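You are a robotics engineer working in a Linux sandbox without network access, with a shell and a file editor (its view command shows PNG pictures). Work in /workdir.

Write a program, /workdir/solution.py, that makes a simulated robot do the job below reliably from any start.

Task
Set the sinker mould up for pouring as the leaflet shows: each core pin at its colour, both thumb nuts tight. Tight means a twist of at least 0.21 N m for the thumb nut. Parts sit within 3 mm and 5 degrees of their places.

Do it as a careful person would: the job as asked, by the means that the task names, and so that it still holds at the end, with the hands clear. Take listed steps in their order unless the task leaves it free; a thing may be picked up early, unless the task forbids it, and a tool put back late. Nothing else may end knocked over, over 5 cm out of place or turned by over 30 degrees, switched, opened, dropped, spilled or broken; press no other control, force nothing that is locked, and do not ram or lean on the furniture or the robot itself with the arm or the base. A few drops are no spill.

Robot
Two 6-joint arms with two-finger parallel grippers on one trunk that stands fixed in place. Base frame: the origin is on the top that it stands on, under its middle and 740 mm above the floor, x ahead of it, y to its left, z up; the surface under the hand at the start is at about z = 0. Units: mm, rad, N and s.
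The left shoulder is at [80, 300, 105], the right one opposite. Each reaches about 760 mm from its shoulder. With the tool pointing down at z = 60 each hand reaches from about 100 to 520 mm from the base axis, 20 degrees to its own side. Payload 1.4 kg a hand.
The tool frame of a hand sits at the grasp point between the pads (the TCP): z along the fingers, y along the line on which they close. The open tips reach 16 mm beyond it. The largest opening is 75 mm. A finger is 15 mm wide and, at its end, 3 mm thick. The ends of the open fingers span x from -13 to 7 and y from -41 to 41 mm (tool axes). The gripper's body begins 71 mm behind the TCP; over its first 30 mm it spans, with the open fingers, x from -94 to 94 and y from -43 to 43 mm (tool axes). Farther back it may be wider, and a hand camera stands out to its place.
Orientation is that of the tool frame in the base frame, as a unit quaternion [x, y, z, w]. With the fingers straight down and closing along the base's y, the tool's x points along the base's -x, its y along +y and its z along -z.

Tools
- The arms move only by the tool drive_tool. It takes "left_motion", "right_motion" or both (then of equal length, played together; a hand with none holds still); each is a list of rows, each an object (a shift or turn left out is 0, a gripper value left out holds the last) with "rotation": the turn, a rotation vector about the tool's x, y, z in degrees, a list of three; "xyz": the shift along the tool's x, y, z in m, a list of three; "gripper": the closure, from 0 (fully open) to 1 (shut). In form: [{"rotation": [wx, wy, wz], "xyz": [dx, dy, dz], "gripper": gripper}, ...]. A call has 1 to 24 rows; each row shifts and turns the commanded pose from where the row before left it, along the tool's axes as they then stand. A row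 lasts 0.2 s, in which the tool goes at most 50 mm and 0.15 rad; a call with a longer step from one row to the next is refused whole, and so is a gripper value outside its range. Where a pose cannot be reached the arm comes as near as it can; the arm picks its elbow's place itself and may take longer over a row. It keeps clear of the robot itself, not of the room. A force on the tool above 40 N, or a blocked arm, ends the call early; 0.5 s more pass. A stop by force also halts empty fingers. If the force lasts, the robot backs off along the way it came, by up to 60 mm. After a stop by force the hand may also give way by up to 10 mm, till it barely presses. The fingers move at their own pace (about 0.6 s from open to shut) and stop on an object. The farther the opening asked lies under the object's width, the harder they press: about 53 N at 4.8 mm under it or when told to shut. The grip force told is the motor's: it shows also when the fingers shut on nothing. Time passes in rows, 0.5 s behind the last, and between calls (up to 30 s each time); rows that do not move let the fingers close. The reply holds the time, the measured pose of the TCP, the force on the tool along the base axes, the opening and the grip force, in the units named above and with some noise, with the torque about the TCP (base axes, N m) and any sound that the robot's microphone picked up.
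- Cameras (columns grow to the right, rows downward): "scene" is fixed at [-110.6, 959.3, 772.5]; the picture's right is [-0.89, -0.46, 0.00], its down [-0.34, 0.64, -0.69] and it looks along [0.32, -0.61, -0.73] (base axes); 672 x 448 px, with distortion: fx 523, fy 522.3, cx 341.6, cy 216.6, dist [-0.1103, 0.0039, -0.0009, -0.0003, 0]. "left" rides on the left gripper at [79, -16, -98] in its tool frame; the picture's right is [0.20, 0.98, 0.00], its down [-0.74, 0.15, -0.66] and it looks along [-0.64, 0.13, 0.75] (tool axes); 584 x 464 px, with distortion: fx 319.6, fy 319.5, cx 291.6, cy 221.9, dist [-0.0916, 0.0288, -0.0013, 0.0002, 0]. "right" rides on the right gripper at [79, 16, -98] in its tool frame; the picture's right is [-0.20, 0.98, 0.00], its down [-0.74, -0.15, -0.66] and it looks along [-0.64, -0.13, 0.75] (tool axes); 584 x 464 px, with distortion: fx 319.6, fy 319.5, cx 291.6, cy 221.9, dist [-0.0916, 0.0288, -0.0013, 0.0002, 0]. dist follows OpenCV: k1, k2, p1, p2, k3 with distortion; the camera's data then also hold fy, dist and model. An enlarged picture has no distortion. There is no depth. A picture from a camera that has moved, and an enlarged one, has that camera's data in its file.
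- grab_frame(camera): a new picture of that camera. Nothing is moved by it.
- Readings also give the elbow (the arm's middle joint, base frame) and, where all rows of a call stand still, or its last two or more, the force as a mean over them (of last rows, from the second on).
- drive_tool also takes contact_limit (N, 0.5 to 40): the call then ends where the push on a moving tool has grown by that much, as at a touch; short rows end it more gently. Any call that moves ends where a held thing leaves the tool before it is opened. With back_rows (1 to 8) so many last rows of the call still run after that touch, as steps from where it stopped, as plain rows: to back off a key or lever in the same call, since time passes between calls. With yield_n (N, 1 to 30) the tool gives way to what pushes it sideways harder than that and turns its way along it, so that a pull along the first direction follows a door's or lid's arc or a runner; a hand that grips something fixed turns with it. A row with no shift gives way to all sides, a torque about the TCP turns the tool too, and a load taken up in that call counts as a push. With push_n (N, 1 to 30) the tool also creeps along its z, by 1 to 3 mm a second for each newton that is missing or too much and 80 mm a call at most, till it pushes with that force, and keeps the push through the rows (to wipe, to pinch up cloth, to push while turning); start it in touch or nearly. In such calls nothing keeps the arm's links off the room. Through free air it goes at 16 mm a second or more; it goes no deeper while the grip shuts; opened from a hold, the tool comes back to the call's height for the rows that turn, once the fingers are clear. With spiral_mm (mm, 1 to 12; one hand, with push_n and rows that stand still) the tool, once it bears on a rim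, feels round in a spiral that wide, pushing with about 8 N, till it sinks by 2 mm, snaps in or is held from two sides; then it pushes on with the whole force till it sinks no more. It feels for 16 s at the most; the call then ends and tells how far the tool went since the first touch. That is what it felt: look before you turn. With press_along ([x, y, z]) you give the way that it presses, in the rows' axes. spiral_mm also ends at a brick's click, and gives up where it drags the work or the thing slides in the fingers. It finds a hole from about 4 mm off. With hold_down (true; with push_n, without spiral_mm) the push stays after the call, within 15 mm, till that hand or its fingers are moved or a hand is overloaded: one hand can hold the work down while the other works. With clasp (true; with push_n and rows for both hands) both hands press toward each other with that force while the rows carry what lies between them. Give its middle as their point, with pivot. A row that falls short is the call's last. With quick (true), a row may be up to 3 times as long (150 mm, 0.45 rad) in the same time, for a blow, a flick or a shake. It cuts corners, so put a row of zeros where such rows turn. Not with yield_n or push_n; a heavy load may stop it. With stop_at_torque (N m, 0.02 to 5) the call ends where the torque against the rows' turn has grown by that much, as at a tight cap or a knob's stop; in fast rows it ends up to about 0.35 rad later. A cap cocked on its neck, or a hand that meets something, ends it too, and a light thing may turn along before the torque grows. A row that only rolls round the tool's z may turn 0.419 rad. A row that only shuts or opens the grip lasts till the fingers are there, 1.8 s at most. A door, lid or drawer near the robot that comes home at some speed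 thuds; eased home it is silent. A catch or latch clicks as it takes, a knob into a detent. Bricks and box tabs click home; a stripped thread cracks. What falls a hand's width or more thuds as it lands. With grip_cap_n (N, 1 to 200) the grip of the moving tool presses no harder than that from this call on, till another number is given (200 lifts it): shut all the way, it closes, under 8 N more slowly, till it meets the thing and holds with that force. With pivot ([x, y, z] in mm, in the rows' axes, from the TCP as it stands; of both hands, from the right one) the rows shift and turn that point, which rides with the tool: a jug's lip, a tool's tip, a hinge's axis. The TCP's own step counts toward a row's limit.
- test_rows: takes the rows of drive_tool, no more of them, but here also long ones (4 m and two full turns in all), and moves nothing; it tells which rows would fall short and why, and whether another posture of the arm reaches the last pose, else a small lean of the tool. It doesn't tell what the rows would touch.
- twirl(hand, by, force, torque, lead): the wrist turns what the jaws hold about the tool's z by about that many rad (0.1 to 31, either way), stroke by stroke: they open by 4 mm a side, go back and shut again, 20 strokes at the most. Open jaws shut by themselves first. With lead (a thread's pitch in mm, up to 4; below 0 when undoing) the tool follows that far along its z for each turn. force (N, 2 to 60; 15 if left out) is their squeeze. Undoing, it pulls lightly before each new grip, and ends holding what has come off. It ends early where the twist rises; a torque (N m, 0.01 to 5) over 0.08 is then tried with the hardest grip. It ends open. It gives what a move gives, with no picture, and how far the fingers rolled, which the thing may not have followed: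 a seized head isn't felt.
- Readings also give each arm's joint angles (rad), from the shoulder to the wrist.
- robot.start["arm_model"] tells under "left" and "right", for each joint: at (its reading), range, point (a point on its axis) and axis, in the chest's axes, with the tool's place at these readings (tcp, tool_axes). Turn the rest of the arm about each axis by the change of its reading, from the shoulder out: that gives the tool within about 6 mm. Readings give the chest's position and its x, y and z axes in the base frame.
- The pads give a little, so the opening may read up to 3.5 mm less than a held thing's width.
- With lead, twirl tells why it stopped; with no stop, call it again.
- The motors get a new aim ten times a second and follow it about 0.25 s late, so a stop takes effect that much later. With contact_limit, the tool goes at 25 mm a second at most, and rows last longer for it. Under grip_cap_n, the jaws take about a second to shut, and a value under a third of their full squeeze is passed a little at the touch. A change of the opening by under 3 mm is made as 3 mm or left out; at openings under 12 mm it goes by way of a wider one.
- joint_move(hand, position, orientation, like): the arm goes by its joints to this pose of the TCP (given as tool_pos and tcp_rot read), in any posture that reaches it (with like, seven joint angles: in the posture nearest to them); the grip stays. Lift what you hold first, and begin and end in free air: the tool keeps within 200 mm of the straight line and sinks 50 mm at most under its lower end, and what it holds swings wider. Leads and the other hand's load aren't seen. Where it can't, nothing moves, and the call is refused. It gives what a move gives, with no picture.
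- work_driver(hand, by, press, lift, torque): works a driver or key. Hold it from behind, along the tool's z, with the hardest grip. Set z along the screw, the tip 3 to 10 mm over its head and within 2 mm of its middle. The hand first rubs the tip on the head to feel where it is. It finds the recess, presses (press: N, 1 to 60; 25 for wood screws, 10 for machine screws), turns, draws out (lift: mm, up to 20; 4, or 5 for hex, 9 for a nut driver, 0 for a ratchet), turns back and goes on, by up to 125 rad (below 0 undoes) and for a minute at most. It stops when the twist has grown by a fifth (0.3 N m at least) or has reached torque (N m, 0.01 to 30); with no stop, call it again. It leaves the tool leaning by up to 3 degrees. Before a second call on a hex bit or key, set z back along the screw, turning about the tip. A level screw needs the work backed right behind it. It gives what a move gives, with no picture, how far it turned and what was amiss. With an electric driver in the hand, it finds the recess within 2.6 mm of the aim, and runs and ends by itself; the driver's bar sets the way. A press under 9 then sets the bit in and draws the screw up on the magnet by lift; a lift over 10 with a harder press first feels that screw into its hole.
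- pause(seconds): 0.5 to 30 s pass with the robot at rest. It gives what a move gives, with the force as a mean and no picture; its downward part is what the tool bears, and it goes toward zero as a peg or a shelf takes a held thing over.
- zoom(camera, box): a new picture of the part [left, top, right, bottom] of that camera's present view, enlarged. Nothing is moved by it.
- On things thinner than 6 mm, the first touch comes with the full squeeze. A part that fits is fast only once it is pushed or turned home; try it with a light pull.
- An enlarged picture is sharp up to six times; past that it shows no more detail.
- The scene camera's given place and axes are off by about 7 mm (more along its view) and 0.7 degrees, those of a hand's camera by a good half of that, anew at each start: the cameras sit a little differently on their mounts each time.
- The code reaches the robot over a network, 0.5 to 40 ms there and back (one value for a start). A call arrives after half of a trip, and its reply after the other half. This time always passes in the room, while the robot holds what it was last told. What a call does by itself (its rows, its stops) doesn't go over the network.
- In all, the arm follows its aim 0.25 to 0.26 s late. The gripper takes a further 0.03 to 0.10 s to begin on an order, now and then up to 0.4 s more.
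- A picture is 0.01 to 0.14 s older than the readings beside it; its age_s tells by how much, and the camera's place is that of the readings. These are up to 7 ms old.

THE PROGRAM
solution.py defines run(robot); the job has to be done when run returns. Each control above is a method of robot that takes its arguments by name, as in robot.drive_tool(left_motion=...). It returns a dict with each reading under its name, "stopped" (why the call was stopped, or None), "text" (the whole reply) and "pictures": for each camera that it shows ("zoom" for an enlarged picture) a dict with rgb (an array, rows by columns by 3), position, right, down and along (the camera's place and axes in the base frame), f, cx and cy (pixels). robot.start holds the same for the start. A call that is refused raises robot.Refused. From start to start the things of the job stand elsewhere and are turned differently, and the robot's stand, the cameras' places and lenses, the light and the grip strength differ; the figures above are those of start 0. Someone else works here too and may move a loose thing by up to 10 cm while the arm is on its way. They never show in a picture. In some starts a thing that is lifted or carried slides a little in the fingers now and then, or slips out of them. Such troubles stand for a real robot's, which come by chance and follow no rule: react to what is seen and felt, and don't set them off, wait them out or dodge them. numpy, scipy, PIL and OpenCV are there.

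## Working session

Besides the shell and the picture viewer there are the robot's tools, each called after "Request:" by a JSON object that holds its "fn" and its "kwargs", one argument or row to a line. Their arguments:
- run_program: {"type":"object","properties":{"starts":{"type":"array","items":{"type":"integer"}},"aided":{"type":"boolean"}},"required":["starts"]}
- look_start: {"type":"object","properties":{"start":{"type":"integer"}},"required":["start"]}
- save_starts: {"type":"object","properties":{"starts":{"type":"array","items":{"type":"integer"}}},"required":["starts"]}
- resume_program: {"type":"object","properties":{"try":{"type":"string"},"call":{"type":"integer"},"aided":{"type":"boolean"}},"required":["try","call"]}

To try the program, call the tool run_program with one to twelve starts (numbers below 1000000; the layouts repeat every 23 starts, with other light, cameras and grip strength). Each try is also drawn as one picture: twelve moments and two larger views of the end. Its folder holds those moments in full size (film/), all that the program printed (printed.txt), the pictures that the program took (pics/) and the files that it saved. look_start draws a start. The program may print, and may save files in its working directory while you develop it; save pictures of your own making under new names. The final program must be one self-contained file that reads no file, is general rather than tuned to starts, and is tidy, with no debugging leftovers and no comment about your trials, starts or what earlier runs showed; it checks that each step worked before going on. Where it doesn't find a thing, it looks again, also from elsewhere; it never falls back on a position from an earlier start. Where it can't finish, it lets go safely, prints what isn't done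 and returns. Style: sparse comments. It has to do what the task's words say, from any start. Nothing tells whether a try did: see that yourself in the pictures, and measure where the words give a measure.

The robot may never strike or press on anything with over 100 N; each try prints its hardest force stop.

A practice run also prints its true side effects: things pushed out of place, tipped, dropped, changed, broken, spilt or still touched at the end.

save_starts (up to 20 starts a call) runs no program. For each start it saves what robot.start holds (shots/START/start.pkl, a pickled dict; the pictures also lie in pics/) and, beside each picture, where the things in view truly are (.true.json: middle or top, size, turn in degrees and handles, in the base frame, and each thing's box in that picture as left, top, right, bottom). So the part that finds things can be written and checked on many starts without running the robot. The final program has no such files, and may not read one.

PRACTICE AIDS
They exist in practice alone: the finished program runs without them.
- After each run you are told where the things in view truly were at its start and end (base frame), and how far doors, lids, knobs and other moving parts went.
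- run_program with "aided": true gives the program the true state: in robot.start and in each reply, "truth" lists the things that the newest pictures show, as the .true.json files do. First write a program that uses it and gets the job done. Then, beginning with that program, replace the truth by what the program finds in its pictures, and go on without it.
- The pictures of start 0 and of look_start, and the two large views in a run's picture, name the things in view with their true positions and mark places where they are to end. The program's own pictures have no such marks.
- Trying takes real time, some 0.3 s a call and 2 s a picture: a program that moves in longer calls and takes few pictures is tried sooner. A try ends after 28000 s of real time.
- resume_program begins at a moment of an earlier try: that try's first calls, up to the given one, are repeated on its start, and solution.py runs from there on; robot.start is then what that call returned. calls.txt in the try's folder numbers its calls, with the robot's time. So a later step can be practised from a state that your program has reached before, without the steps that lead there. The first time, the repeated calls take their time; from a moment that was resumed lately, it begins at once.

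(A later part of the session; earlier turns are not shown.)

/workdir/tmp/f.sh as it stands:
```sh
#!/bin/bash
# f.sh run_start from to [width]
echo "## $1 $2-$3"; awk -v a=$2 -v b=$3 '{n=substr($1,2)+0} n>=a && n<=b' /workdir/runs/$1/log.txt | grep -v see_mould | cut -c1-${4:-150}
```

Request:
{"fn": "run_program", "kwargs": {
  "starts": [112,114,115,116,117,118,119,120,121,122,131,135]
}}

```text
start 112: the program ran to its end; ended at 1352 s after 940 calls; force stops 0; side effects: none; picture: runs/032_start112/film.png
truly, at the start (base frame, mm): steel dowel middle [389.0, 638.0, 14.0], turned 125.0 degrees; steel dowel middle [201.0, 248.0, 14.0], turned -3.0 degrees; red core pin middle [210.0, 470.0, 14.0], turned 143.0 degrees; yellow core pin middle [243.0, 639.0, 7.0], turned 110.0 degrees; blue core pin middle [193.0, 547.0, 14.0], turned 92.0 degrees; mould top middle [405.0, 356.0, 8.0], turned 85.0 degrees; steel spacer middle [92.0, 465.0, 5.0], turned -75.0 degrees; thumb nut middle [416.0, 215.0, 8.0], turned -125.0 degrees; thumb nut middle [307.0, 145.0, 8.0], turned -87.0 degrees; red sight bead middle [417.0, -180.0, 10.0], turned -90.0 degrees; large brass ring middle [352.0, -175.0, 5.0], turned -90.0 degrees; sinker mould leaflet middle [568.0, 408.0, 133.0], turned -92.0 degrees; orange crown middle [377.0, -95.0, 15.0], turned -90.0 degrees; lime antenna middle [382.0, 60.0, 38.0], turned -90.0 degrees; balsa belly middle [302.0, 60.0, 34.0], turned -90.0 degrees; pin board middle [307.0, 541.0, 10.0], turned -93.0 degrees
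truly, at the end (base frame, mm): steel dowel middle [295.0, 414.0, 27.0], turned -71.0 degrees; steel dowel middle [295.0, 306.0, 27.0], turned -5.0 degrees; red core pin middle [266.0, 393.0, 26.0], turned -90.0 degrees; yellow core pin middle [266.0, 360.0, 26.0], turned 89.0 degrees; blue core pin middle [266.0, 327.0, 26.0], turned -90.0 degrees; mould top middle [281.0, 360.0, 34.0], turned -90.0 degrees; steel spacer middle [276.0, 289.0, 47.0], turned -179.0 degrees; steel spacer middle [277.0, 432.0, 47.0], turned -8.0 degrees; thumb nut middle [276.0, 288.0, 59.0], turned -124.0 degrees; thumb nut middle [276.0, 432.0, 59.0], turned -52.0 degrees; pin board middle [307.0, 541.0, 10.0], turned -93.0 degrees; red sight bead middle [417.0, -180.0, 10.0], turned -90.0 degrees; orange crown middle [377.0, -95.0, 15.0], turned -90.0 degrees; white collar middle [367.0, -25.0, 5.0], turned -90.0 degrees; balsa belly middle [302.0, 60.0, 34.0], turned -90.0 degrees; pike float leaflet middle [581.0, -65.0, 133.0], turned -90.0 degrees
The mould is set up.

start 114: the program ran to its end; ended at 1307 s after 1021 calls; force stops 0; side effects: none; picture: runs/032_start114/film.png
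truly, at the start (base frame, mm): steel dowel middle [295.0, 115.0, 14.0], turned 34.0 degrees; steel dowel middle [130.0, 103.0, 14.0], turned -89.0 degrees; red core pin middle [245.0, 221.0, 6.0], turned -97.0 degrees; yellow core pin middle [144.0, 377.0, 6.0], turned 30.0 degrees; blue core pin middle [259.0, 316.0, 15.0], turned -93.0 degrees; mould top middle [354.0, 127.0, 8.0], turned -92.0 degrees; steel spacer middle [323.0, -102.0, 5.0], turned -29.0 degrees; steel spacer middle [269.0, -73.0, 5.0], turned 25.0 degrees; thumb nut middle [308.0, -23.0, 8.0], turned 106.0 degrees; thumb nut middle [185.0, -36.0, 8.0], turned 38.0 degrees; pike float leaflet middle [531.0, -315.0, 133.0], turned -90.0 degrees; orange crown middle [327.0, -345.0, 15.0], turned -90.0 degrees; pin board middle [306.0, 313.0, 10.0], turned -93.0 degrees; white collar middle [317.0, -275.0, 5.0], turned -90.0 degrees; lime antenna middle [332.0, -190.0, 38.0], turned -90.0 degrees; red sight bead middle [367.0, -430.0, 10.0], turned -90.0 degrees
truly, at the end (base frame, mm): steel dowel middle [245.0, 56.0, 27.0], turned 124.0 degrees; steel dowel middle [245.0, 164.0, 27.0], turned -88.0 degrees; red core pin middle [217.0, 143.0, 26.0], turned -91.0 degrees; yellow core pin middle [217.0, 110.0, 26.0], turned -90.0 degrees; blue core pin middle [217.0, 77.0, 26.0], turned -90.0 degrees; mould top middle [232.0, 110.0, 34.0], turned -90.0 degrees; steel spacer middle [225.0, 38.0, 47.0], turned -27.0 degrees; steel spacer middle [226.0, 181.0, 47.0], turned 55.0 degrees; thumb nut middle [226.0, 38.0, 59.0], turned 81.0 degrees; thumb nut middle [226.0, 182.0, 59.0], turned 144.0 degrees; balsa belly middle [252.0, -190.0, 34.0], turned -90.0 degrees; float stem middle [172.0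, -190.0, 86.0], turned -90.0 degrees; pin board middle [306.0, 313.0, 10.0], turned -93.0 degrees; orange crown middle [327.0, -345.0, 15.0], turned -90.0 degrees; lime antenna middle [332.0, -190.0, 38.0], turned -90.0 degrees; white collar middle [317.0, -275.0, 5.0], turned -90.0 degrees
The mould is set up.

start 115: the program ran to its end; ended at 1484 s after 1033 calls; force stops 0; side effects: none; picture: runs/032_start115/film.png
truly, at the start (base frame, mm): steel dowel middle [99.0, 586.0, 14.0], turned -172.0 degrees; steel dowel middle [318.0, 629.0, 14.0], turned -160.0 degrees; red core pin middle [79.0, 460.0, 6.0], turned 133.0 degrees; yellow core pin middle [199.0, 674.0, 6.0], turned 85.0 degrees; blue core pin middle [273.0, 537.0, 15.0], turned -87.0 degrees; mould top middle [384.0, 224.0, 8.0], turned 81.0 degrees; steel spacer middle [340.0, 357.0, 5.0], turned 159.0 degrees; steel spacer middle [68.0, 132.0, 5.0], turned 43.0 degrees; thumb nut middle [279.0, 192.0, 8.0], turned 82.0 degrees; thumb nut middle [224.0, 159.0, 8.0], turned -119.0 degrees; red sight bead middle [417.0, -180.0, 10.0], turned -90.0 degrees; large brass ring middle [352.0, -175.0, 5.0], turned -90.0 degrees; black band middle [277.0, -185.0, 5.0], turned -90.0 degrees; sinker mould leaflet middle [551.0, 434.0, 133.0], turned -88.0 degrees; orange crown middle [377.0, -95.0, 15.0], turned -90.0 degrees; lime antenna middle [382.0, 60.0, 38.0], turned -90.0 degrees
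truly, at the end (base frame, mm): steel dowel middle [295.0, 306.0, 27.0], turned 144.0 degrees; steel dowel middle [295.0, 414.0, 27.0], turned 64.0 degrees; red core pin middle [267.0, 393.0, 26.0], turned -90.0 degrees; yellow core pin middle [266.0, 360.0, 26.0], turned -90.0 degrees; blue core pin middle [267.0, 327.0, 26.0], turned -90.0 degrees; mould top middle [281.0, 360.0, 34.0], turned -90.0 degrees; steel spacer middle [276.0, 432.0, 47.0], turned -172.0 degrees; steel spacer middle [276.0, 289.0, 47.0], turned 87.0 degrees; thumb nut middle [276.0, 288.0, 59.0], turned 86.0 degrees; thumb nut middle [276.0, 432.0, 59.0], turned -70.0 degrees; black band middle [277.0, -185.0, 5.0], turned -90.0 degrees; pin board middle [320.0, 539.0, 10.0], turned -87.0 degrees; red sight bead middle [417.0, -180.0, 10.0], turned -90.0 degrees; float stem middle [222.0, 60.0, 86.0], turned -90.0 degrees; sinker mould leaflet middle [551.0, 434.0, 133.0], turned -88.0 degrees; pike float leaflet middle [581.0, -65.0, 133.0], turned -90.0 degrees
The mould is set up.

start 116: the program ran to its end; ended at 1332 s after 954 calls; force stops 0; side effects: none; picture: runs/032_start116/film.png
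truly, at the start (base frame, mm): steel dowel middle [117.0, 480.0, 14.0], turned -62.0 degrees; steel dowel middle [173.0, 259.0, 14.0], turned -174.0 degrees; red core pin middle [274.0, 405.0, 14.0], turned -92.0 degrees; yellow core pin middle [225.0, 563.0, 6.0], turned 135.0 degrees; blue core pin middle [276.0, 449.0, 15.0], turned -92.0 degrees; mould top middle [391.0, 138.0, 8.0], turned -108.0 degrees; steel spacer middle [384.0, 307.0, 5.0], turned -158.0 degrees; thumb nut middle [280.0, 106.0, 8.0], turned -93.0 degrees; thumb nut middle [184.0, 38.0, 8.0], turned -66.0 degrees; red sight bead middle [417.0, -280.0, 10.0], turned -90.0 degrees; large brass ring middle [352.0, -275.0, 5.0], turned -90.0 degrees; orange crown middle [377.0, -195.0, 15.0], turned -90.0 degrees; sinker mould leaflet middle [566.0, 265.0, 133.0], turned -90.0 degrees; black band middle [277.0, -285.0, 5.0], turned -90.0 degrees; pin board middle [323.0, 447.0, 10.0], turned -92.0 degrees; white collar middle [367.0, -125.0, 5.0], turned -90.0 degrees
truly, at the end (base frame, mm): steel dowel middle [295.0, 314.0, 27.0], turned -151.0 degrees; steel dowel middle [295.0, 206.0, 27.0], turned -54.0 degrees; red core pin middle [267.0, 293.0, 26.0], turned -90.0 degrees; yellow core pin middle [266.0, 260.0, 26.0], turned -90.0 degrees; blue core pin middle [267.0, 227.0, 26.0], turned -90.0 degrees; mould top middle [281.0, 260.0, 34.0], turned -90.0 degrees; steel spacer middle [276.0, 333.0, 47.0], turned -165.0 degrees; steel spacer middle [277.0, 188.0, 47.0], turned 37.0 degrees; thumb nut middle [276.0, 332.0, 59.0], turned -71.0 degrees; thumb nut middle [276.0, 188.0, 59.0], turned -104.0 degrees; black band middle [277.0, -285.0, 5.0], turned -90.0 degrees; large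 brass ring middle [352.0, -275.0, 5.0], turned -90.0 degrees; orange crown middle [377.0, -195.0, 15.0], turned -90.0 degrees; red sight bead middle [417.0, -280.0, 10.0], turned -90.0 degrees; pin board middle [323.0, 447.0, 10.0], turned -92.0 degrees; white collar middle [367.0, -125.0, 5.0], turned -90.0 degrees
The mould is set up.

start 117: the program ran to its end; ended at 1590 s after 1033 calls; force stops 0; side effects: none; picture: runs/032_start117/film.png
truly, at the start (base frame, mm): steel dowel middle [278.0, 477.0, 5.0], turned 180.0 degrees; steel dowel middle [245.0, 620.0, 22.0], turned 94.0 degrees; red core pin middle [191.0, 453.0, 8.0], turned -146.0 degrees; yellow core pin middle [78.0, 647.0, 6.0], turned 47.0 degrees; blue core pin middle [93.0, 502.0, 6.0], turned 14.0 degrees; mould top middle [398.0, 346.0, 8.0], turned -93.0 degrees; steel spacer middle [383.0, 213.0, 5.0], turned 11.0 degrees; steel spacer middle [435.0, 156.0, 5.0], turned 113.0 degrees; thumb nut middle [225.0, 213.0, 8.0], turned -112.0 degrees; red sight bead middle [417.0, -180.0, 10.0], turned -90.0 degrees; large brass ring middle [352.0, -175.0, 5.0], turned -90.0 degrees; sinker mould leaflet middle [573.0, 379.0, 133.0], turned -92.0 degrees; black band middle [277.0, -185.0, 5.0], turned -90.0 degrees; orange crown middle [377.0, -95.0, 15.0], turned -90.0 degrees; small steel ring middle [207.0, -170.0, 5.0], turned -90.0 degrees; balsa belly middle [302.0, 60.0, 34.0], turned -90.0 degrees
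truly, at the end (base frame, mm): steel dowel middle [295.0, 414.0, 27.0], turned -107.0 degrees; steel dowel middle [295.0, 306.0, 28.0], turned 7.0 degrees; red core pin middle [267.0, 393.0, 26.0], turned -90.0 degrees; yellow core pin middle [266.0, 360.0, 26.0], turned -90.0 degrees; blue core pin middle [266.0, 327.0, 26.0], turned -90.0 degrees; mould top middle [281.0, 360.0, 34.0], turned -90.0 degrees; steel spacer middle [276.0, 287.0, 47.0], turned 10.0 degrees; steel spacer middle [276.0, 432.0, 47.0], turned -162.0 degrees; thumb nut middle [276.0, 432.0, 59.0], turned -50.0 degrees; thumb nut middle [276.0, 288.0, 59.0], turned 80.0 degrees; small steel ring middle [207.0, -170.0, 5.0], turned -90.0 degrees; pin board middle [307.0, 585.0, 10.0], turned -89.0 degrees; red sight bead middle [417.0, -180.0, 10.0], turned -90.0 degrees; orange crown middle [377.0, -95.0, 15.0], turned -90.0 degrees; float stem middle [222.0, 60.0, 86.0], turned -90.0 degrees; balsa belly middle [302.0, 60.0, 34.0], turned -90.0 degrees
The mould is set up.

start 118: the program ran to its end; ended at 1605 s after 1334 calls; force stops 0; side effects: none; picture: runs/032_start118/film.png
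truly, at the start (base frame, mm): steel dowel middle [551.0, 277.0, 14.0], turned 30.0 degrees; steel dowel middle [394.0, 14.0, 14.0], turned -106.0 degrees; red core pin middle [270.0, 80.0, 15.0], turned -5.0 degrees; yellow core pin middle [159.0, 236.0, 6.0], turned 140.0 degrees; blue core pin middle [106.0, 0.0, 6.0], turned 178.0 degrees; mould top middle [335.0, 312.0, 8.0], turned -9.0 degrees; steel spacer middle [452.0, 12.0, 5.0], turned -78.0 degrees; steel spacer middle [492.0, 69.0, 5.0], turned -160.0 degrees; thumb nut middle [414.0, -91.0, 8.0], turned -145.0 degrees; thumb nut middle [410.0, -214.0, 8.0], turned -32.0 degrees; lime antenna middle [432.0, -290.0, 38.0], turned -90.0 degrees; balsa belly middle [352.0, -290.0, 34.0], turned -90.0 degrees; peg board middle [354.0, -290.0, 17.0], turned -90.0 degrees; white collar middle [417.0, -375.0, 5.0], turned -90.0 degrees; float stem middle [272.0, -290.0, 86.0], turned -90.0 degrees; pin board middle [357.0, 197.0, 10.0], turned -90.0 degrees
truly, at the end (base frame, mm): steel dowel middle [345.0, 64.0, 27.0], turned 120.0 degrees; steel dowel middle [345.0, -44.0, 27.0], turned -123.0 degrees; red core pin middle [317.0, 43.0, 26.0], turned -90.0 degrees; yellow core pin middle [317.0, 10.0, 26.0], turned -90.0 degrees; blue core pin middle [317.0, -23.0, 26.0], turned -90.0 degrees; mould top middle [332.0, 10.0, 34.0], turned -90.0 degrees; steel spacer middle [326.0, 82.0, 47.0], turned 178.0 degrees; steel spacer middle [326.0, -62.0, 47.0], turned 170.0 degrees; thumb nut middle [326.0, -62.0, 59.0], turned -139.0 degrees; thumb nut middle [326.0, 82.0, 59.0], turned 46.0 degrees; float stem middle [272.0, -290.0, 86.0], turned -90.0 degrees; balsa belly middle [352.0, -290.0, 34.0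], turned -90.0 degrees; small steel ring middle [257.0, -520.0, 5.0], turned -90.0 degrees; peg board middle [354.0, -290.0, 17.0], turned -90.0 degrees; pin board middle [357.0, 197.0, 10.0], turned -90.0 degrees; black band middle [327.0, -535.0, 5.0], turned -90.0 degrees
The mould is set up.

start 119: the program ran to its end; ended at 1441 s after 998 calls; force stops 0; side effects: none; picture: runs/032_start119/film.png
truly, at the start (base frame, mm): steel dowel middle [201.0, 448.0, 14.0], turned 30.0 degrees; steel dowel middle [448.0, 646.0, 14.0], turned 53.0 degrees; red core pin middle [173.0, 576.0, 9.0], turned -118.0 degrees; yellow core pin middle [225.0, 669.0, 6.0], turned 19.0 degrees; blue core pin middle [355.0, 634.0, 6.0], turned -81.0 degrees; mould top middle [398.0, 315.0, 8.0], turned 85.0 degrees; steel spacer middle [123.0, 477.0, 5.0], turned 74.0 degrees; steel spacer middle [170.0, 311.0, 5.0], turned 98.0 degrees; thumb nut middle [274.0, 207.0, 8.0], turned -105.0 degrees; thumb nut middle [333.0, 144.0, 8.0], turned -41.0 degrees; red sight bead middle [417.0, -180.0, 10.0], turned -90.0 degrees; large brass ring middle [352.0, -175.0, 5.0], turned -90.0 degrees; black band middle [277.0, -185.0, 5.0], turned -90.0 degrees; sinker mould leaflet middle [581.0, 400.0, 133.0], turned -89.0 degrees; orange crown middle [377.0, -95.0, 15.0], turned -90.0 degrees; small steel ring middle [207.0, -170.0, 5.0], turned -90.0 degrees
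truly, at the end (base frame, mm): steel dowel middle [295.0, 306.0, 27.0], turned 15.0 degrees; steel dowel middle [295.0, 414.0, 27.0], turned -157.0 degrees; red core pin middle [267.0, 393.0, 26.0], turned -90.0 degrees; yellow core pin middle [267.0, 360.0, 26.0], turned -90.0 degrees; blue core pin middle [267.0, 327.0, 26.0], turned -90.0 degrees; mould top middle [281.0, 360.0, 34.0], turned -90.0 degrees; steel spacer middle [276.0, 433.0, 47.0], turned 98.0 degrees; thumb nut middle [276.0, 432.0, 59.0], turned -73.0 degrees; thumb nut middle [276.0, 288.0, 59.0], turned -37.0 degrees; large brass ring middle [352.0, -175.0, 5.0], turned -90.0 degrees; pin board middle [289.0, 543.0, 10.0], turned -90.0 degrees; red sight bead middle [417.0, -180.0, 10.0], turned -90.0 degrees; float stem middle [222.0, 60.0, 86.0], turned -90.0 degrees; balsa belly middle [302.0, 60.0, 34.0], turned -90.0 degrees; pike float leaflet middle [581.0, -65.0, 133.0], turned -90.0 degrees; peg board middle [304.0, 60.0, 17.0], turned -90.0 degrees
The mould is set up.

start 120: the program ran to its end; ended at 1270 s after 887 calls; force stops 0; side effects: none; picture: runs/032_start120/film.png
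truly, at the start (base frame, mm): steel dowel middle [163.0, 499.0, 14.0], turned -103.0 degrees; steel dowel middle [385.0, 678.0, 14.0], turned -175.0 degrees; red core pin middle [174.0, 430.0, 8.0], turned -121.0 degrees; yellow core pin middle [258.0, 600.0, 14.0], turned -2.0 degrees; blue core pin middle [113.0, 559.0, 6.0], turned -106.0 degrees; mould top middle [396.0, 366.0, 8.0], turned 79.0 degrees; steel spacer middle [400.0, 168.0, 5.0], turned 43.0 degrees; steel spacer middle [313.0, 130.0, 5.0], turned 51.0 degrees; thumb nut middle [255.0, 194.0, 8.0], turned -115.0 degrees; thumb nut middle [406.0, 219.0, 8.0], turned -114.0 degrees; red sight bead middle [417.0, -180.0, 10.0], turned -90.0 degrees; large brass ring middle [352.0, -175.0, 5.0], turned -90.0 degrees; sinker mould leaflet middle [564.0, 395.0, 133.0], turned -90.0 degrees; black band middle [277.0, -185.0, 5.0], turned -90.0 degrees; orange crown middle [377.0, -95.0, 15.0], turned -90.0 degrees; lime antenna middle [382.0, 60.0, 38.0], turned -90.0 degrees
truly, at the end (base frame, mm): steel dowel middle [295.0, 306.0, 27.0], turned -119.0 degrees; steel dowel middle [295.0, 414.0, 27.0], turned -145.0 degrees; red core pin middle [267.0, 393.0, 26.0], turned 70.0 degrees; yellow core pin middle [267.0, 360.0, 26.0], turned -90.0 degrees; blue core pin middle [267.0, 327.0, 26.0], turned -90.0 degrees; mould top middle [281.0, 360.0, 34.0], turned -90.0 degrees; steel spacer middle [276.0, 432.0, 47.0], turned 72.0 degrees; steel spacer middle [276.0, 288.0, 47.0], turned 20.0 degrees; thumb nut middle [276.0, 432.0, 59.0], turned -95.0 degrees; thumb nut middle [276.0, 288.0, 59.0], turned -110.0 degrees; black band middle [277.0, -185.0, 5.0], turned -90.0 degrees; small steel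 ring middle [207.0, -170.0, 5.0], turned -90.0 degrees; large brass ring middle [352.0, -175.0, 5.0], turned -90.0 degrees; red sight bead middle [417.0, -180.0, 10.0], turned -90.0 degrees; pin board middle [324.0, 558.0, 10.0], turned -91.0 degrees; orange crown middle [377.0, -95.0, 15.0], turned -90.0 degrees
The mould is set up.

start 121: the program ran to its end; ended at 1315 s after 940 calls; force stops 0; side effects: none; picture: runs/032_start121/film.png
truly, at the start (base frame, mm): steel dowel middle [269.0, 585.0, 22.0], turned 63.0 degrees; steel dowel middle [250.0, 701.0, 14.0], turned -77.0 degrees; red core pin middle [6.0, 451.0, 6.0], turned 94.0 degrees; yellow core pin middle [38.0, 656.0, 6.0], turned 117.0 degrees; blue core pin middle [126.0, 612.0, 9.0], turned -92.0 degrees; mould top middle [334.0, 383.0, 8.0], turned -79.0 degrees; steel spacer middle [306.0, 181.0, 5.0], turned -86.0 degrees; steel spacer middle [99.0, 413.0, 5.0], turned 25.0 degrees; thumb nut middle [183.0, 241.0, 8.0], turned 147.0 degrees; thumb nut middle [331.0, 240.0, 8.0], turned 22.0 degrees; sinker mould leaflet middle [528.0, 416.0, 133.0], turned -92.0 degrees; red sight bead middle [367.0, -130.0, 10.0], turned -90.0 degrees; lime antenna middle [332.0, 110.0, 38.0], turned -90.0 degrees; balsa belly middle [252.0, 110.0, 34.0], turned -90.0 degrees; black band middle [227.0, -135.0, 5.0], turned -90.0 degrees; peg board middle [254.0, 110.0, 17.0], turned -90.0 degrees
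truly, at the end (base frame, mm): steel dowel middle [245.0, 464.0, 27.0], turned 87.0 degrees; red core pin middle [217.0, 443.0, 26.0], turned -90.0 degrees; yellow core pin middle [217.0, 410.0, 26.0], turned -90.0 degrees; blue core pin middle [217.0, 377.0, 26.0], turned -90.0 degrees; mould top middle [231.0, 410.0, 34.0], turned -90.0 degrees; steel spacer middle [226.0, 338.0, 47.0], turned -100.0 degrees; steel spacer middle [226.0, 482.0, 47.0], turned -35.0 degrees; thumb nut middle [226.0, 338.0, 59.0], turned 155.0 degrees; thumb nut middle [226.0, 482.0, 59.0], turned 72.0 degrees; pin board middle [262.0, 592.0, 10.0], turned -94.0 degrees; black band middle [227.0, -135.0, 5.0], turned -90.0 degrees; large brass ring middle [302.0, -125.0, 5.0], turned -90.0 degrees; red sight bead middle [367.0, -130.0, 10.0], turned -90.0 degrees; orange crown middle [327.0, -45.0, 15.0], turned -90.0 degrees; sinker mould leaflet middle [528.0, 416.0, 133.0], turned -92.0 degrees; float stem middle [172.0, 110.0, 86.0], turned -90.0 degrees
The mould is set up.

start 122: the program ran to its end; ended at 1399 s after 1014 calls; force stops 0; side effects: none; picture: runs/032_start122/film.png
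truly, at the start (base frame, mm): steel dowel middle [234.0, 538.0, 22.0], turned -68.0 degrees; red core pin middle [206.0, 387.0, 15.0], turned 172.0 degrees; yellow core pin middle [107.0, 643.0, 6.0], turned -12.0 degrees; blue core pin middle [167.0, 578.0, 15.0], turned -103.0 degrees; mould top middle [399.0, 358.0, 8.0], turned -92.0 degrees; steel spacer middle [288.0, 187.0, 5.0], turned -169.0 degrees; steel spacer middle [411.0, 209.0, 5.0], turned 175.0 degrees; thumb nut middle [358.0, 211.0, 8.0], turned -81.0 degrees; thumb nut middle [130.0, 209.0, 8.0], turned -5.0 degrees; red sight bead middle [417.0, -180.0, 10.0], turned -90.0 degrees; large brass ring middle [352.0, -175.0, 5.0], turned -90.0 degrees; sinker mould leaflet middle [561.0, 385.0, 133.0], turned -93.0 degrees; black band middle [277.0, -185.0, 5.0], turned -90.0 degrees; orange crown middle [377.0, -95.0, 15.0], turned -90.0 degrees; lime antenna middle [382.0, 60.0, 38.0], turned -90.0 degrees; small steel ring middle [207.0, -170.0, 5.0], turned -90.0 degrees
truly, at the end (base frame, mm): steel dowel middle [295.0, 306.0, 28.0], turned -159.0 degrees; steel dowel middle [295.0, 414.0, 27.0], turned 100.0 degrees; red core pin middle [267.0, 393.0, 26.0], turned -90.0 degrees; yellow core pin middle [267.0, 360.0, 26.0], turned -90.0 degrees; blue core pin middle [267.0, 327.0, 26.0], turned -90.0 degrees; mould top middle [282.0, 360.0, 34.0], turned -90.0 degrees; steel spacer middle [277.0, 288.0, 47.0], turned -170.0 degrees; steel spacer middle [277.0, 432.0, 47.0], turned -140.0 degrees; thumb nut middle [276.0, 432.0, 59.0], turned -3.0 degrees; thumb nut middle [276.0, 288.0, 59.0], turned 1.0 degrees; pin board middle [212.0, 568.0, 10.0], turned -103.0 degrees; black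 band middle [277.0, -185.0, 5.0], turned -90.0 degrees; small steel ring middle [207.0, -170.0, 5.0], turned -90.0 degrees; large brass ring middle [352.0, -175.0, 5.0], turned -90.0 degrees; red sight bead middle [417.0, -180.0, 10.0], turned -90.0 degrees; orange crown middle [377.0, -95.0, 15.0], turned -90.0 degrees
The mould is set up.

start 131: the program ran to its end; ended at 1518 s after 1132 calls; force stops 0; side effects: none; picture: runs/032_start131/film.png
truly, at the start (base frame, mm): steel dowel middle [347.0, 475.0, 22.0], turned 168.0 degrees; steel dowel middle [124.0, 255.0, 14.0], turned 147.0 degrees; red core pin middle [260.0, 435.0, 14.0], turned -91.0 degrees; yellow core pin middle [245.0, 568.0, 7.0], turned 63.0 degrees; blue core pin middle [161.0, 438.0, 6.0], turned 156.0 degrees; mould top middle [406.0, 233.0, 8.0], turned -94.0 degrees; steel spacer middle [328.0, 326.0, 5.0], turned -138.0 degrees; steel spacer middle [176.0, 185.0, 5.0], turned -94.0 degrees; thumb nut middle [261.0, 91.0, 8.0], turned -156.0 degrees; thumb nut middle [426.0, 58.0, 8.0], turned -11.0 degrees; red sight bead middle [417.0, -280.0, 10.0], turned -90.0 degrees; large brass ring middle [352.0, -275.0, 5.0], turned -90.0 degrees; orange crown middle [377.0, -195.0, 15.0], turned -90.0 degrees; black band middle [277.0, -285.0, 5.0], turned -90.0 degrees; white collar middle [367.0, -125.0, 5.0], turned -90.0 degrees; pin board middle [308.0, 479.0, 10.0], turned -91.0 degrees
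truly, at the end (base frame, mm): steel dowel middle [295.0, 206.0, 27.0], turned 168.0 degrees; steel dowel middle [295.0, 314.0, 28.0], turned 102.0 degrees; red core pin middle [267.0, 293.0, 26.0], turned -90.0 degrees; yellow core pin middle [267.0, 260.0, 26.0], turned -89.0 degrees; blue core pin middle [266.0, 227.0, 26.0], turned -90.0 degrees; mould top middle [282.0, 260.0, 34.0], turned -90.0 degrees; steel spacer middle [276.0, 188.0, 47.0], turned 124.0 degrees; steel spacer middle [276.0, 331.0, 47.0], turned -34.0 degrees; thumb nut middle [276.0, 332.0, 59.0], turned -108.0 degrees; thumb nut middle [276.0, 188.0, 59.0], turned 8.0 degrees; black band middle [277.0, -285.0, 5.0], turned -90.0 degrees; small steel ring middle [207.0, -270.0, 5.0], turned -90.0 degrees; large brass ring middle [352.0, -275.0, 5.0], turned -90.0 degrees; orange crown middle [377.0, -195.0, 15.0], turned -90.0 degrees; pin board middle [308.0, 479.0, 10.0], turned -91.0 degrees; red sight bead middle [417.0, -280.0, 10.0], turned -90.0 degrees
The mould is set up.

start 135: the program ran to its end; ended at 1422 s after 996 calls; force stops 0; side effects: none; picture: runs/032_start135/film.png
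truly, at the start (base frame, mm): steel dowel middle [389.0, 638.0, 14.0], turned 125.0 degrees; steel dowel middle [201.0, 248.0, 14.0], turned -3.0 degrees; red core pin middle [210.0, 470.0, 14.0], turned 143.0 degrees; yellow core pin middle [243.0, 639.0, 7.0], turned 110.0 degrees; blue core pin middle [193.0, 547.0, 14.0], turned 92.0 degrees; mould top middle [405.0, 356.0, 8.0], turned 85.0 degrees; steel spacer middle [92.0, 465.0, 5.0], turned -75.0 degrees; steel spacer middle [85.0, 180.0, 5.0], turned -101.0 degrees; thumb nut middle [416.0, 215.0, 8.0], turned -125.0 degrees; thumb nut middle [307.0, 145.0, 8.0], turned -87.0 degrees; red sight bead middle [417.0, -180.0, 10.0], turned -90.0 degrees; large brass ring middle [352.0, -175.0, 5.0], turned -90.0 degrees; sinker mould leaflet middle [568.0, 408.0, 133.0], turned -92.0 degrees; black band middle [277.0, -185.0, 5.0], turned -90.0 degrees; orange crown middle [377.0, -95.0, 15.0], turned -90.0 degrees; small steel ring middle [207.0, -170.0, 5.0], turned -90.0 degrees
truly, at the end (base frame, mm): steel dowel middle [295.0, 414.0, 27.0], turned 125.0 degrees; steel dowel middle [295.0, 306.0, 27.0], turned 42.0 degrees; red core pin middle [267.0, 393.0, 26.0], turned -90.0 degrees; yellow core pin middle [267.0, 360.0, 26.0], turned 90.0 degrees; blue core pin middle [267.0, 327.0, 26.0], turned -90.0 degrees; mould top middle [282.0, 360.0, 34.0], turned -90.0 degrees; steel spacer middle [276.0, 288.0, 47.0], turned -179.0 degrees; steel spacer middle [276.0, 432.0, 47.0], turned -7.0 degrees; thumb nut middle [276.0, 288.0, 59.0], turned -101.0 degrees; thumb nut middle [276.0, 432.0, 59.0], turned -38.0 degrees; black band middle [277.0, -185.0, 5.0], turned -90.0 degrees; large brass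 ring middle [352.0, -175.0, 5.0], turned -90.0 degrees; pin board middle [307.0, 541.0, 10.0], turned -93.0 degrees; red sight bead middle [417.0, -180.0, 10.0], turned -90.0 degrees; orange crown middle [377.0, -95.0, 15.0], turned -90.0 degrees; white collar middle [367.0, -25.0, 5.0], turned -90.0 degrees
The mould is set up.
```

```bash
cd /workdir; cp -r src src_032; grep -E "TROUBLE in (install|insert|tighten|push|put)|STOPPED|LOSE|LOOK_FOR|PUSH_HOME|SOUND|TEST_ROWS|REFUSED" runs/032_start*/log.txt | grep -v torque | cut -c10-190; grep -c "barred" runs/032_start*/log.txt | grep -v ":0"; ls runs/032_start135/film
```

```text
start112/log.txt:[186 235s] TROUBLE in insert the dowel is not at its place
start114/log.txt:[125 166s] TROUBLE in insert the dowel is not at its place
start115/log.txt:[195 265s] TROUBLE in insert the dowel is not at its place
start115/log.txt:[761 1068s] STOPPED drive_tool stopped in row 7 (left hand): the held thing left the tool; the commanded pose is now the measured one
start115/log.txt:[761 1068s] TROUBLE in install stopped in row 7 (left hand): the held thing left the tool; the commanded pose is now the measured one
start115/log.txt:[766 1074s] LOSE nut[281.6 191.8  99.2] z[-0.02  0.    1.  ] s0.79
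start116/log.txt:[142 190s] TROUBLE in insert the dowel is not at its place
start117/log.txt:[221 335s] TROUBLE in install the fingers do not get down to the dowel
start117/log.txt:[233 365s] TROUBLE in install the fingers do not get down to the dowel
start117/log.txt:[267 443s] LOSE dowel[170. 550.   5.] z[-1.  0.  0.] s0.78
start117/log.txt:[342 555s] TROUBLE in insert the dowel is not at its place
start118/log.txt:[169 212s] TROUBLE in insert out of reach
start118/log.txt:[171 215s] TROUBLE in install out of reach
start120/log.txt:[278 342s] LOSE red[146.3 445.7   6.9] z[ 0.86 -0.51  0.03] s0.78
start121/log.txt:[196 256s] TROUBLE in insert the dowel is not at its place
start121/log.txt:[724 975s] STOPPED drive_tool stopped in row 6 (left hand): the held thing left the tool; the commanded pose is now the measured one
start121/log.txt:[724 975s] TROUBLE in install stopped in row 6 (left hand): the held thing left the tool; the commanded pose is now the measured one
start121/log.txt:[729 981s] LOSE nut[184.4 241.   98.3] z[-0.01  0.    1.  ] s0.81
start131/log.txt:[610 697s] LOSE spacer[334.8 317.3   5. ] z[ 0. -0.  1.] s0.90
start131/log.txt:[632 727s] LOSE spacer[335.  317.2   5. ] z[ 0. -0.  1.] s0.88
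start135/log.txt:[232 315s] TROUBLE in insert the dowel is not at its place
runs/032_start114/log.txt:56
runs/032_start115/log.txt:5
runs/032_start116/log.txt:1
runs/032_start117/log.txt:1
runs/032_start118/log.txt:64
runs/032_start119/log.txt:3
runs/032_start121/log.txt:5
runs/032_start122/log.txt:2
runs/032_start131/log.txt:3
runs/032_start135/log.txt:2
00_0s.png
01_49s.png
02_88s.png
03_138s.png
04_207s.png
05_332s.png
06_466s.png
07_645s.png
08_801s.png
09_1000s.png
10_1176s.png
11_1422s.png
```

View /workdir/runs/032_start135/film.png

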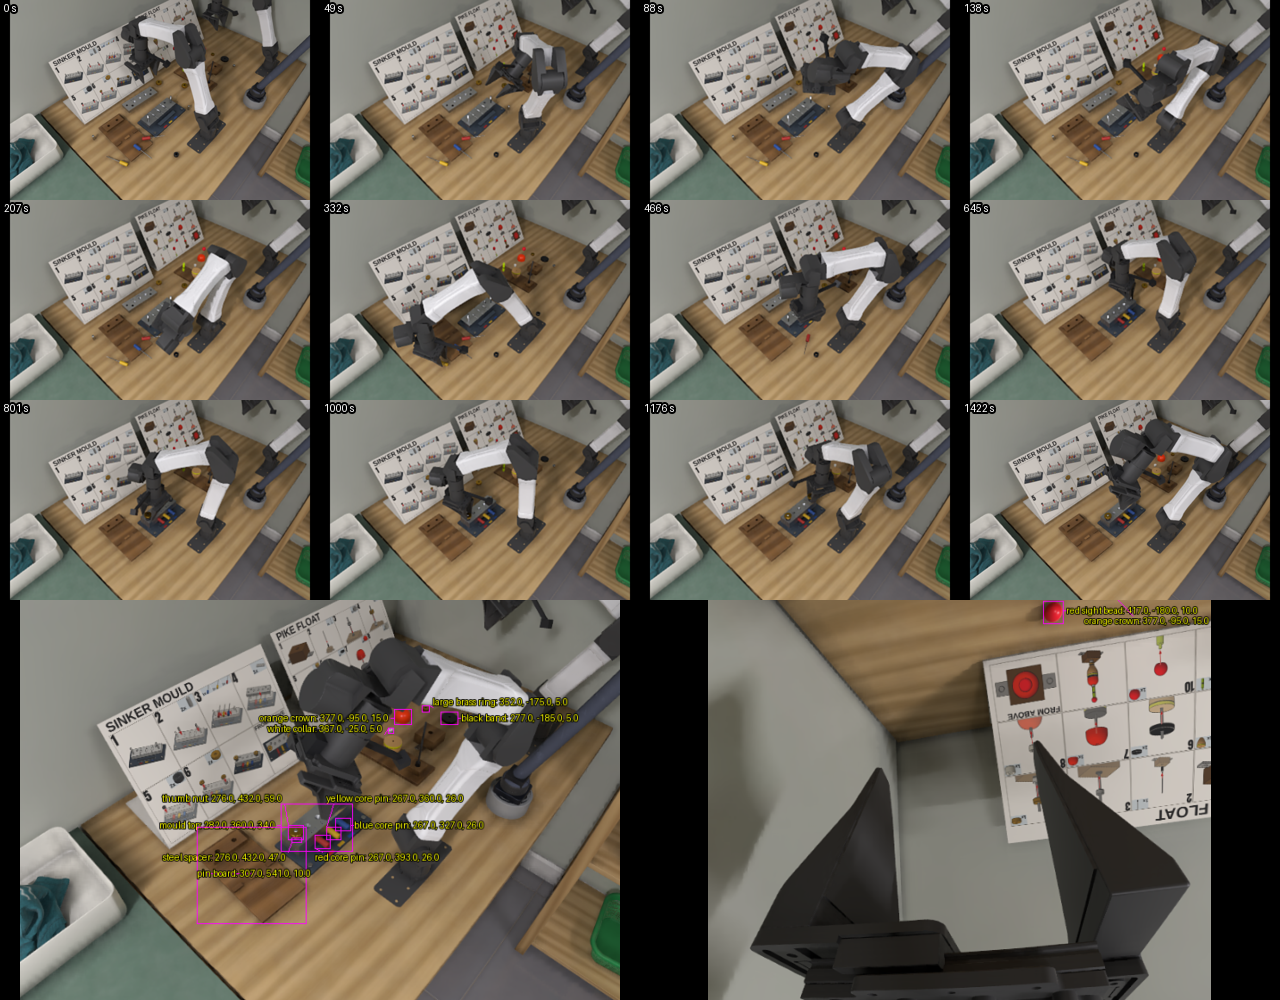

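```bash
cd /workdir && tmp/f.sh 032_start117 195 275 200 | grep -v see_mould; echo; tmp/f.sh 032_start118 150 200 200 | grep -v "barred\|see_mould"; echo; tmp/f.sh 032_start131 600 660 200 | grep -v "see_mould"
```

```text
## 032_start117 195-275
[196 294s] load 0.81 w 8.80 [ 0.7   0.91 11.97] [-1.0, -0.001, -0.001]
[198 297s] LAY dowel [140. 520.   5.] [-0.87  0.5   0.  ]
[200 301s] go left [140. 522.  49.] [-1.43 -0.06  2.18  0.99  1.55  1.17] err [-0.3  1.4 -0.2]
[203 303s] load 0.86 w 8.80 [ 0.64  0.93 12.07] [-1.0, -0.002, -0.001]
[205 307s]   glide z 22.07 miss [-0.    1.59 -1.39] ()  F [-0.3, -1.2, -1.5]
[207 310s]   glide z 22.07 miss [-0.37 -0.62  0.61] ()  F [0.7, 0.8, 1.1]
[209 314s]   glide z 17.07 miss [-0.59 -0.14  0.59] (0.05, 0.015, 1.5)  F [0.0, -0.8, 2.1]
[213 319s] plan dowel[140. 520.   5.] z[-0.87  0.5   0.  ] s0.78 [-54.  13.  27.] left 14.79 slack 0 grasp [ 9. 58. 18.  1.] z [ 0.46 -0.26 -0.85] q [-1.74  0.35  2.07  1.06  1.12  0.79] stop None
[215 326s] go left [128. 528.  62.] [-1.73  0.26  1.98  1.23  1.13  0.8 ] err [-0.3  1.   0.1]
[216 326s] examine left dowel[140. 520.   5.] z[-0.87  0.5   0.  ] s0.78 -> dowel[139.7 517.9   5. ] z[ 0.87 -0.5  -0.  ] s0.42
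[218 331s]   glide z 33.52 miss [0.12 0.44 0.68] ()  F [0.5, -0.8, -0.1]
[219 331s] examine left dowel[139.7 517.9   5. ] z[-0.87  0.5   0.  ] s0.78 -> dowel[140.  518.2   5. ] z[ 0.86 -0.5  -0.  ] s0.50
[221 335s]   glide z 16.55 miss [0.72 0.32 3.3 ] (0.1,)  F [-1.1, 0.7, 2.2]
[221 335s] TROUBLE in install the fingers do not get down to the dowel
[221 335s] MISHAP free_hands
[224 339s] ===== ['dowel']
[224 339s] plan dowel[140.  518.2   5. ] z[-0.86  0.5   0.  ] s0.78 [-54.  13.  27.] left 18.73 slack 0 grasp [ 9. 58. 18.  1.] z [ 0.46 -0.26 -0.85] q [-1.74  0.34  2.08  1.05  1.13  0.79] stop None
[227 356s] go left [128. 523.  62.] [-1.74  0.25  1.99  1.23  1.13  0.79] err [-0.4 -2.2  0. ]
[228 356s] examine left dowel[140.  518.2   5. ] z[-0.86  0.5   0.  ] s0.78 -> dowel[140.  518.5   5. ] z[ 0.9  -0.44 -0.  ] s0.39
[230 360s]   glide z 33.50 miss [ 0.34 -0.41 -0.03] ()  F [0.1, 1.1, 0.1]
[231 360s] examine left dowel[140.  518.5   5. ] z[-0.9   0.44  0.  ] s0.78 -> dowel[140.1 518.1   5. ] z[ 0.87 -0.5  -0.  ] s0.53
[233 365s]   glide z 16.53 miss [-0.47  1.78  3.27] (0.1,)  F [-1.0, -0.5, 2.4]
[233 365s] TROUBLE in install the fingers do not get down to the dowel
[233 365s] MISHAP free_hands
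[236 369s] ===== ['dowel']
[236 369s] plan dowel[140.1 518.1   5. ] z[-0.87  0.5   0.  ] s0.78 [-54.  13.  27.] left 21.96 slack 0 grasp [ 0. 90. 18.  0.] z [-0.  0. -1.] q [-1.42 -0.03  2.28  0.86  1.55  1.18] stop [170. 550.]
[238 402s] go left [140. 518.  62.] [-1.42 -0.1   2.15  1.05  1.55  1.19] err [-0.1 -0.1 -0.2]
[239 402s] examine left dowel[140.1 518.1   5. ] z[-0.87  0.5   0.  ] s0.78 -> dowel[140.  519.1   5.1] z[ 0.86 -0.5  -0.01] s0.67
[241 406s]   glide z 34.60 miss [-0.5  -0.12 -0.13] ()  F [0.2, -0.4, -0.6]
[242 406s] examine left dowel[140.  519.1   5.1] z[-0.86  0.5   0.01] s0.78 -> dowel[139.1 519.6   5.1] z[ 0.87 -0.5  -0.01] s0.73
[244 410s]   glide z 17.60 miss [0.68 0.07 0.39] (0.1,)  F [0.3, -0.4, -0.5]
[247 414s] load 0.79 w 8.60 [ 0.19  1.02 12.33] [-1.0, 0.001, -0.003]
[249 416s] LAY dowel [170. 550.   5.] [1. 0. 0.]
[251 420s] go left [171. 553.  50.] [-1.34 -0.01  2.13  0.99  1.55  1.79] err [0.8 1.5 0.4]
[254 421s] load 0.84 w 8.60 [ 0.36  0.97 12.05] [-1.0, 0.0, -0.001]
[256 425s]   glide z 22.05 miss [ 0.32 -0.13 -0.34] ()  F [0.0, -0.4, -0.4]
[258 429s]   glide z 17.05 miss [-0.34 -0.36  0.78] (0.05, 0.015, 1.5)  F [0.7, -0.5, 2.0]
[262 433s] plan dowel[170. 550.   5.] z[-1.  0.  0.] s0.78 [-54.  13.  27.] left 14.86 slack 0 grasp [ 9. 58. 18.  1.] z [ 0.53 -0.   -0.85] q [-1.72  0.13  2.33  0.72  1.    1.39] stop None
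[264 441s] go left [155. 549.  59.] [-1.72  0.04  2.23  0.92  1.    1.39] err [-1.1 -0.8 -2.6]
[265 441s] examine left dowel[170. 550.   5.] z[-1.  0.  0.] s0.78 -> dowel[170.6 546.   11.8] z[-1.   -0.01 -0.  ] s0.00
[267 443s] LOSE dowel[170. 550.   5.] z[-1.  0.  0.] s0.78
[269 446s] go left [110. 506. 283.] [-1.98 -0.45  1.71  1.48  0.94  1.02] err [ 0.3 -0.3  0. ]
[272 446s] examine left dowel[170.4 550.7   5. ] z[-1.    0.02  0.  ] s0.53 -> dowel[170.7 550.6   5.1] z[-1.    0.01 -0.01] s0.67
[272 446s] plan dowel[170.7 550.6   5.1] z[-1.    0.01 -0.01] s0.67 [-54.  13.  27.] left 17.20 slack 0 grasp [  9. -45.  18.   1.] z [ 0.72 -0.01 -0.7 ] q [-1.57  0.04  2.29  0.77  0.75 -1.6 ] stop N

## 032_start118 150-200
[151 191s] go left [552. 276.  79.] [ 0.18  0.84  0.87  1.4   1.71 -1.91] err [-0.1 -0.8  0.5]
[152 191s] examine left dowel[552.4 278.   14. ] z[0.01 0.   1.  ] s0.85 -> dowel[550.1 274.1  14. ] z[-0.01 -0.    1.  ] s0.80
[154 195s]   glide z 50.33 miss [-0.16  0.02  1.31] ()  F [-0.3, 0.3, -0.4]
[155 195s] examine left dowel[550.1 274.1  14. ] z[-0.01 -0.    1.  ] s0.85 -> dowel[550.6 275.5  14. ] z[-0.01 -0.01  1.  ] s0.76
[157 199s]   glide z 33.32 miss [-0.54 -0.32 -0.91] (0.1,)  F [-0.6, 0.6, -0.3]
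[160 202s] load 0.83 w 8.50 [-1.11  0.35 17.51] [0.172, -0.001, -0.985]
[165 211s] go left [342.  63.  86.] [ 0.7   0.69  1.07  1.5   1.57 -0.09] err [-1.6  1.1 -0.9]
[168 212s] load 0.79 w 8.50 [-0.33  0.14 16.38] [0.178, 0.001, -0.984]
[169 212s] TROUBLE in glide out of reach
[169 212s] TROUBLE in insert out of reach
[171 215s] TROUBLE in install out of reach
[171 215s] MISHAP free_hands

## 032_start131 600-660
[600 686s] placed spacer 0.74 [ 0.32 -0.26  1.67  0.04  0.12  0.  ]
[600 686s] DONE
[600 686s] ===== ['spacer']
[600 686s] plan spacer[333.7 316.3   5. ] z[-0. -0.  1.] s0.84 [72. -6. 47.] left 3.42 slack 0 grasp [ 0.  0. 18.  0.] z [ 0.  0. -1.] q [-0.08  0.29  1.94  0.97  1.57 -0.05] stop None
[603 692s] go left [333. 316.  62.] [-0.08  0.24  1.82  1.14  1.57 -0.04] err [-0.4 -0.7 -1. ]
[604 692s] examine left spacer[333.7 316.3   5. ] z[-0. -0.  1.] s0.84 -> spacer[334.8 317.3   5. ] z[ 0. -0.  1.] s0.90
[605 692s] plan spacer[334.8 317.3   5. ] z[ 0. -0.  1.] s0.90 [72. -6. 47.] left 4.47 slack 0 grasp [ 0. 10. 18.  0.] z [ 0.17  0.   -0.99] q [-0.09  0.13  2.12  0.78  1.56 -0.06] stop None
[607 695s] go left [332. 318.  63.] [-0.1   0.07  1.99  0.97  1.56 -0.06] err [-0.5  0.8 -0. ]
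[608 695s] examine left spacer[334.8 317.3   5. ] z[ 0. -0.  1.] s0.90 -> spacer[335.4 317.5   5. ] z[-0.  0.  1.] s0.32
[610 697s] LOSE spacer[334.8 317.3   5. ] z[ 0. -0.  1.] s0.90
[612 700s] go left [185. 200. 188.] [ 0.64 -0.53  1.95  1.47  1.8   0.8 ] err [-0.9  0.7 -0.8]
[617 700s] examine left dowel[490.3 476.4   5. ] z[0.09 1.   0.  ] s0.46 -> dowel[484.9 473.    5.1] z[0.04 1.   0.01] s0.41
[623 700s] examine scene spacer[333.6 316.6   4.9] z[ 0. -0.  1.] s0.87 -> spacer[333.6 316.5   5. ] z[-0.  0.  1.] s0.88
[623 700s] plan spacer[333.6 316.5   5. ] z[-0.  0.  1.] s0.88 [72. -6. 47.] left 5.52 slack 0 grasp [ 0.  0. 18.  0.] z [ 0. -0. -1.] q [-0.08  0.29  1.94  0.97  1.57 -0.05] stop None
[625 722s] go left [334. 316.  63.] [-0.08  0.23  1.82  1.15  1.57 -0.05] err [ 0.1 -0.3  0.4]
[626 722s] examine left spacer[333.6 316.5   5. ] z[-0.  0.  1.] s0.88 -> spacer[335.  317.2   5. ] z[ 0. -0.  1.] s0.88
[627 722s] plan spacer[335.  317.2   5. ] z[ 0. -0.  1.] s0.88 [72. -6. 47.] left 8.41 slack 0 grasp [ 0. 10. 18.  0.] z [ 0.17  0.   -0.98] q [-0.09  0.13  2.12  0.78  1.56 -0.06] stop None
[629 725s] go left [332. 317.  63.] [-0.09  0.07  1.99  0.96  1.56 -0.06] err [-0.3  0.1  0.1]
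[630 725s] examine left spacer[335.  317.2   5. ] z[ 0. -0.  1.] s0.88 -> spacer[335.4 317.1   5. ] z[-0. -0.  1.] s0.33
[632 727s] LOSE spacer[335.  317.2   5. ] z[ 0. -0.  1.] s0.88
[634 730s] go left [186. 200. 189.] [ 0.64 -0.53  1.95  1.47  1.8   0.8 ] err [-0.6  0.6 -0.3]
[644 730s] examine scene spacer[333.6 316.6   4.9] z[ 0. -0.  1.] s0.88 -> spacer[333.6 316.5   5. ] z[-0.  0.  1.] s0.88
[645 730s] examine scene dowel[493.7 485.8   5. ] z[0.96 0.29 0.  ] s0.47 -> dowel[493.8 485.5   5. ] z[ 0.96  0.28 -0.  ] s0.39
[645 730s] plan spacer[333.6 316.5   5. ] z[-0.  0.  1.] s0.88 [72. -6. 47.] left 8.92 slack 0 grasp [ 0.  0. 18.  0.] z [ 0. -0. -1.] q [-0.08  0.29  1.94  0.97  1.57 -0.05] stop None
[647 749s] go left [335. 316.  64.] [-0.08  0.23  1.81  1.14  1.57 -0.05] err [ 1.7 -0.3  0.9]
[648 749s] examine left spacer[333.6 316.5   5. ] z[-0.  0.  1.] s0.88 -> spacer[335.  317.1   5. ] z[0. 0. 1.] s0.88
[649 749s] plan spacer[335.  317.1   5. ] z[0. 0. 1.] s0.88 [72. -6. 47.] left 5.67 slack 1 grasp [  2. -20.  18.   0.] z [-0.34 -0.   -0.94] q [-0.07  0.64  1.53  1.38  1.6  -0.03] stop None
[651 756s] go left [346. 317.  64.] [-0.07  0.57  1.44  1.5   1.6  -0.03] err [ 0.5 -0.3  0.5]
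[652 756s] examine left spacer[335.  317.1   5. ] z[0. 0. 1.] s0.88 -> spacer[333.4 316.3   5. ] z[-0.    0.01  1.  ] s0.77
[655 760s]   glide z 36.02 miss [ 0.79  0.1  -0.41] ()  F [0.3, -0.3, 0.6]
[656 760s] examine left spacer[333.4 316.3   5. ] z[-0.    0.01  1.  ] s0.88 -> spacer[333.7 316.5   5. ] z[0. 0. 1.] s0.65
[658 764s]   glide z 18.95 miss [ 0.35  0.16 -0.15] (0.1,)  F [0.5, -0.3, 0.8]
```

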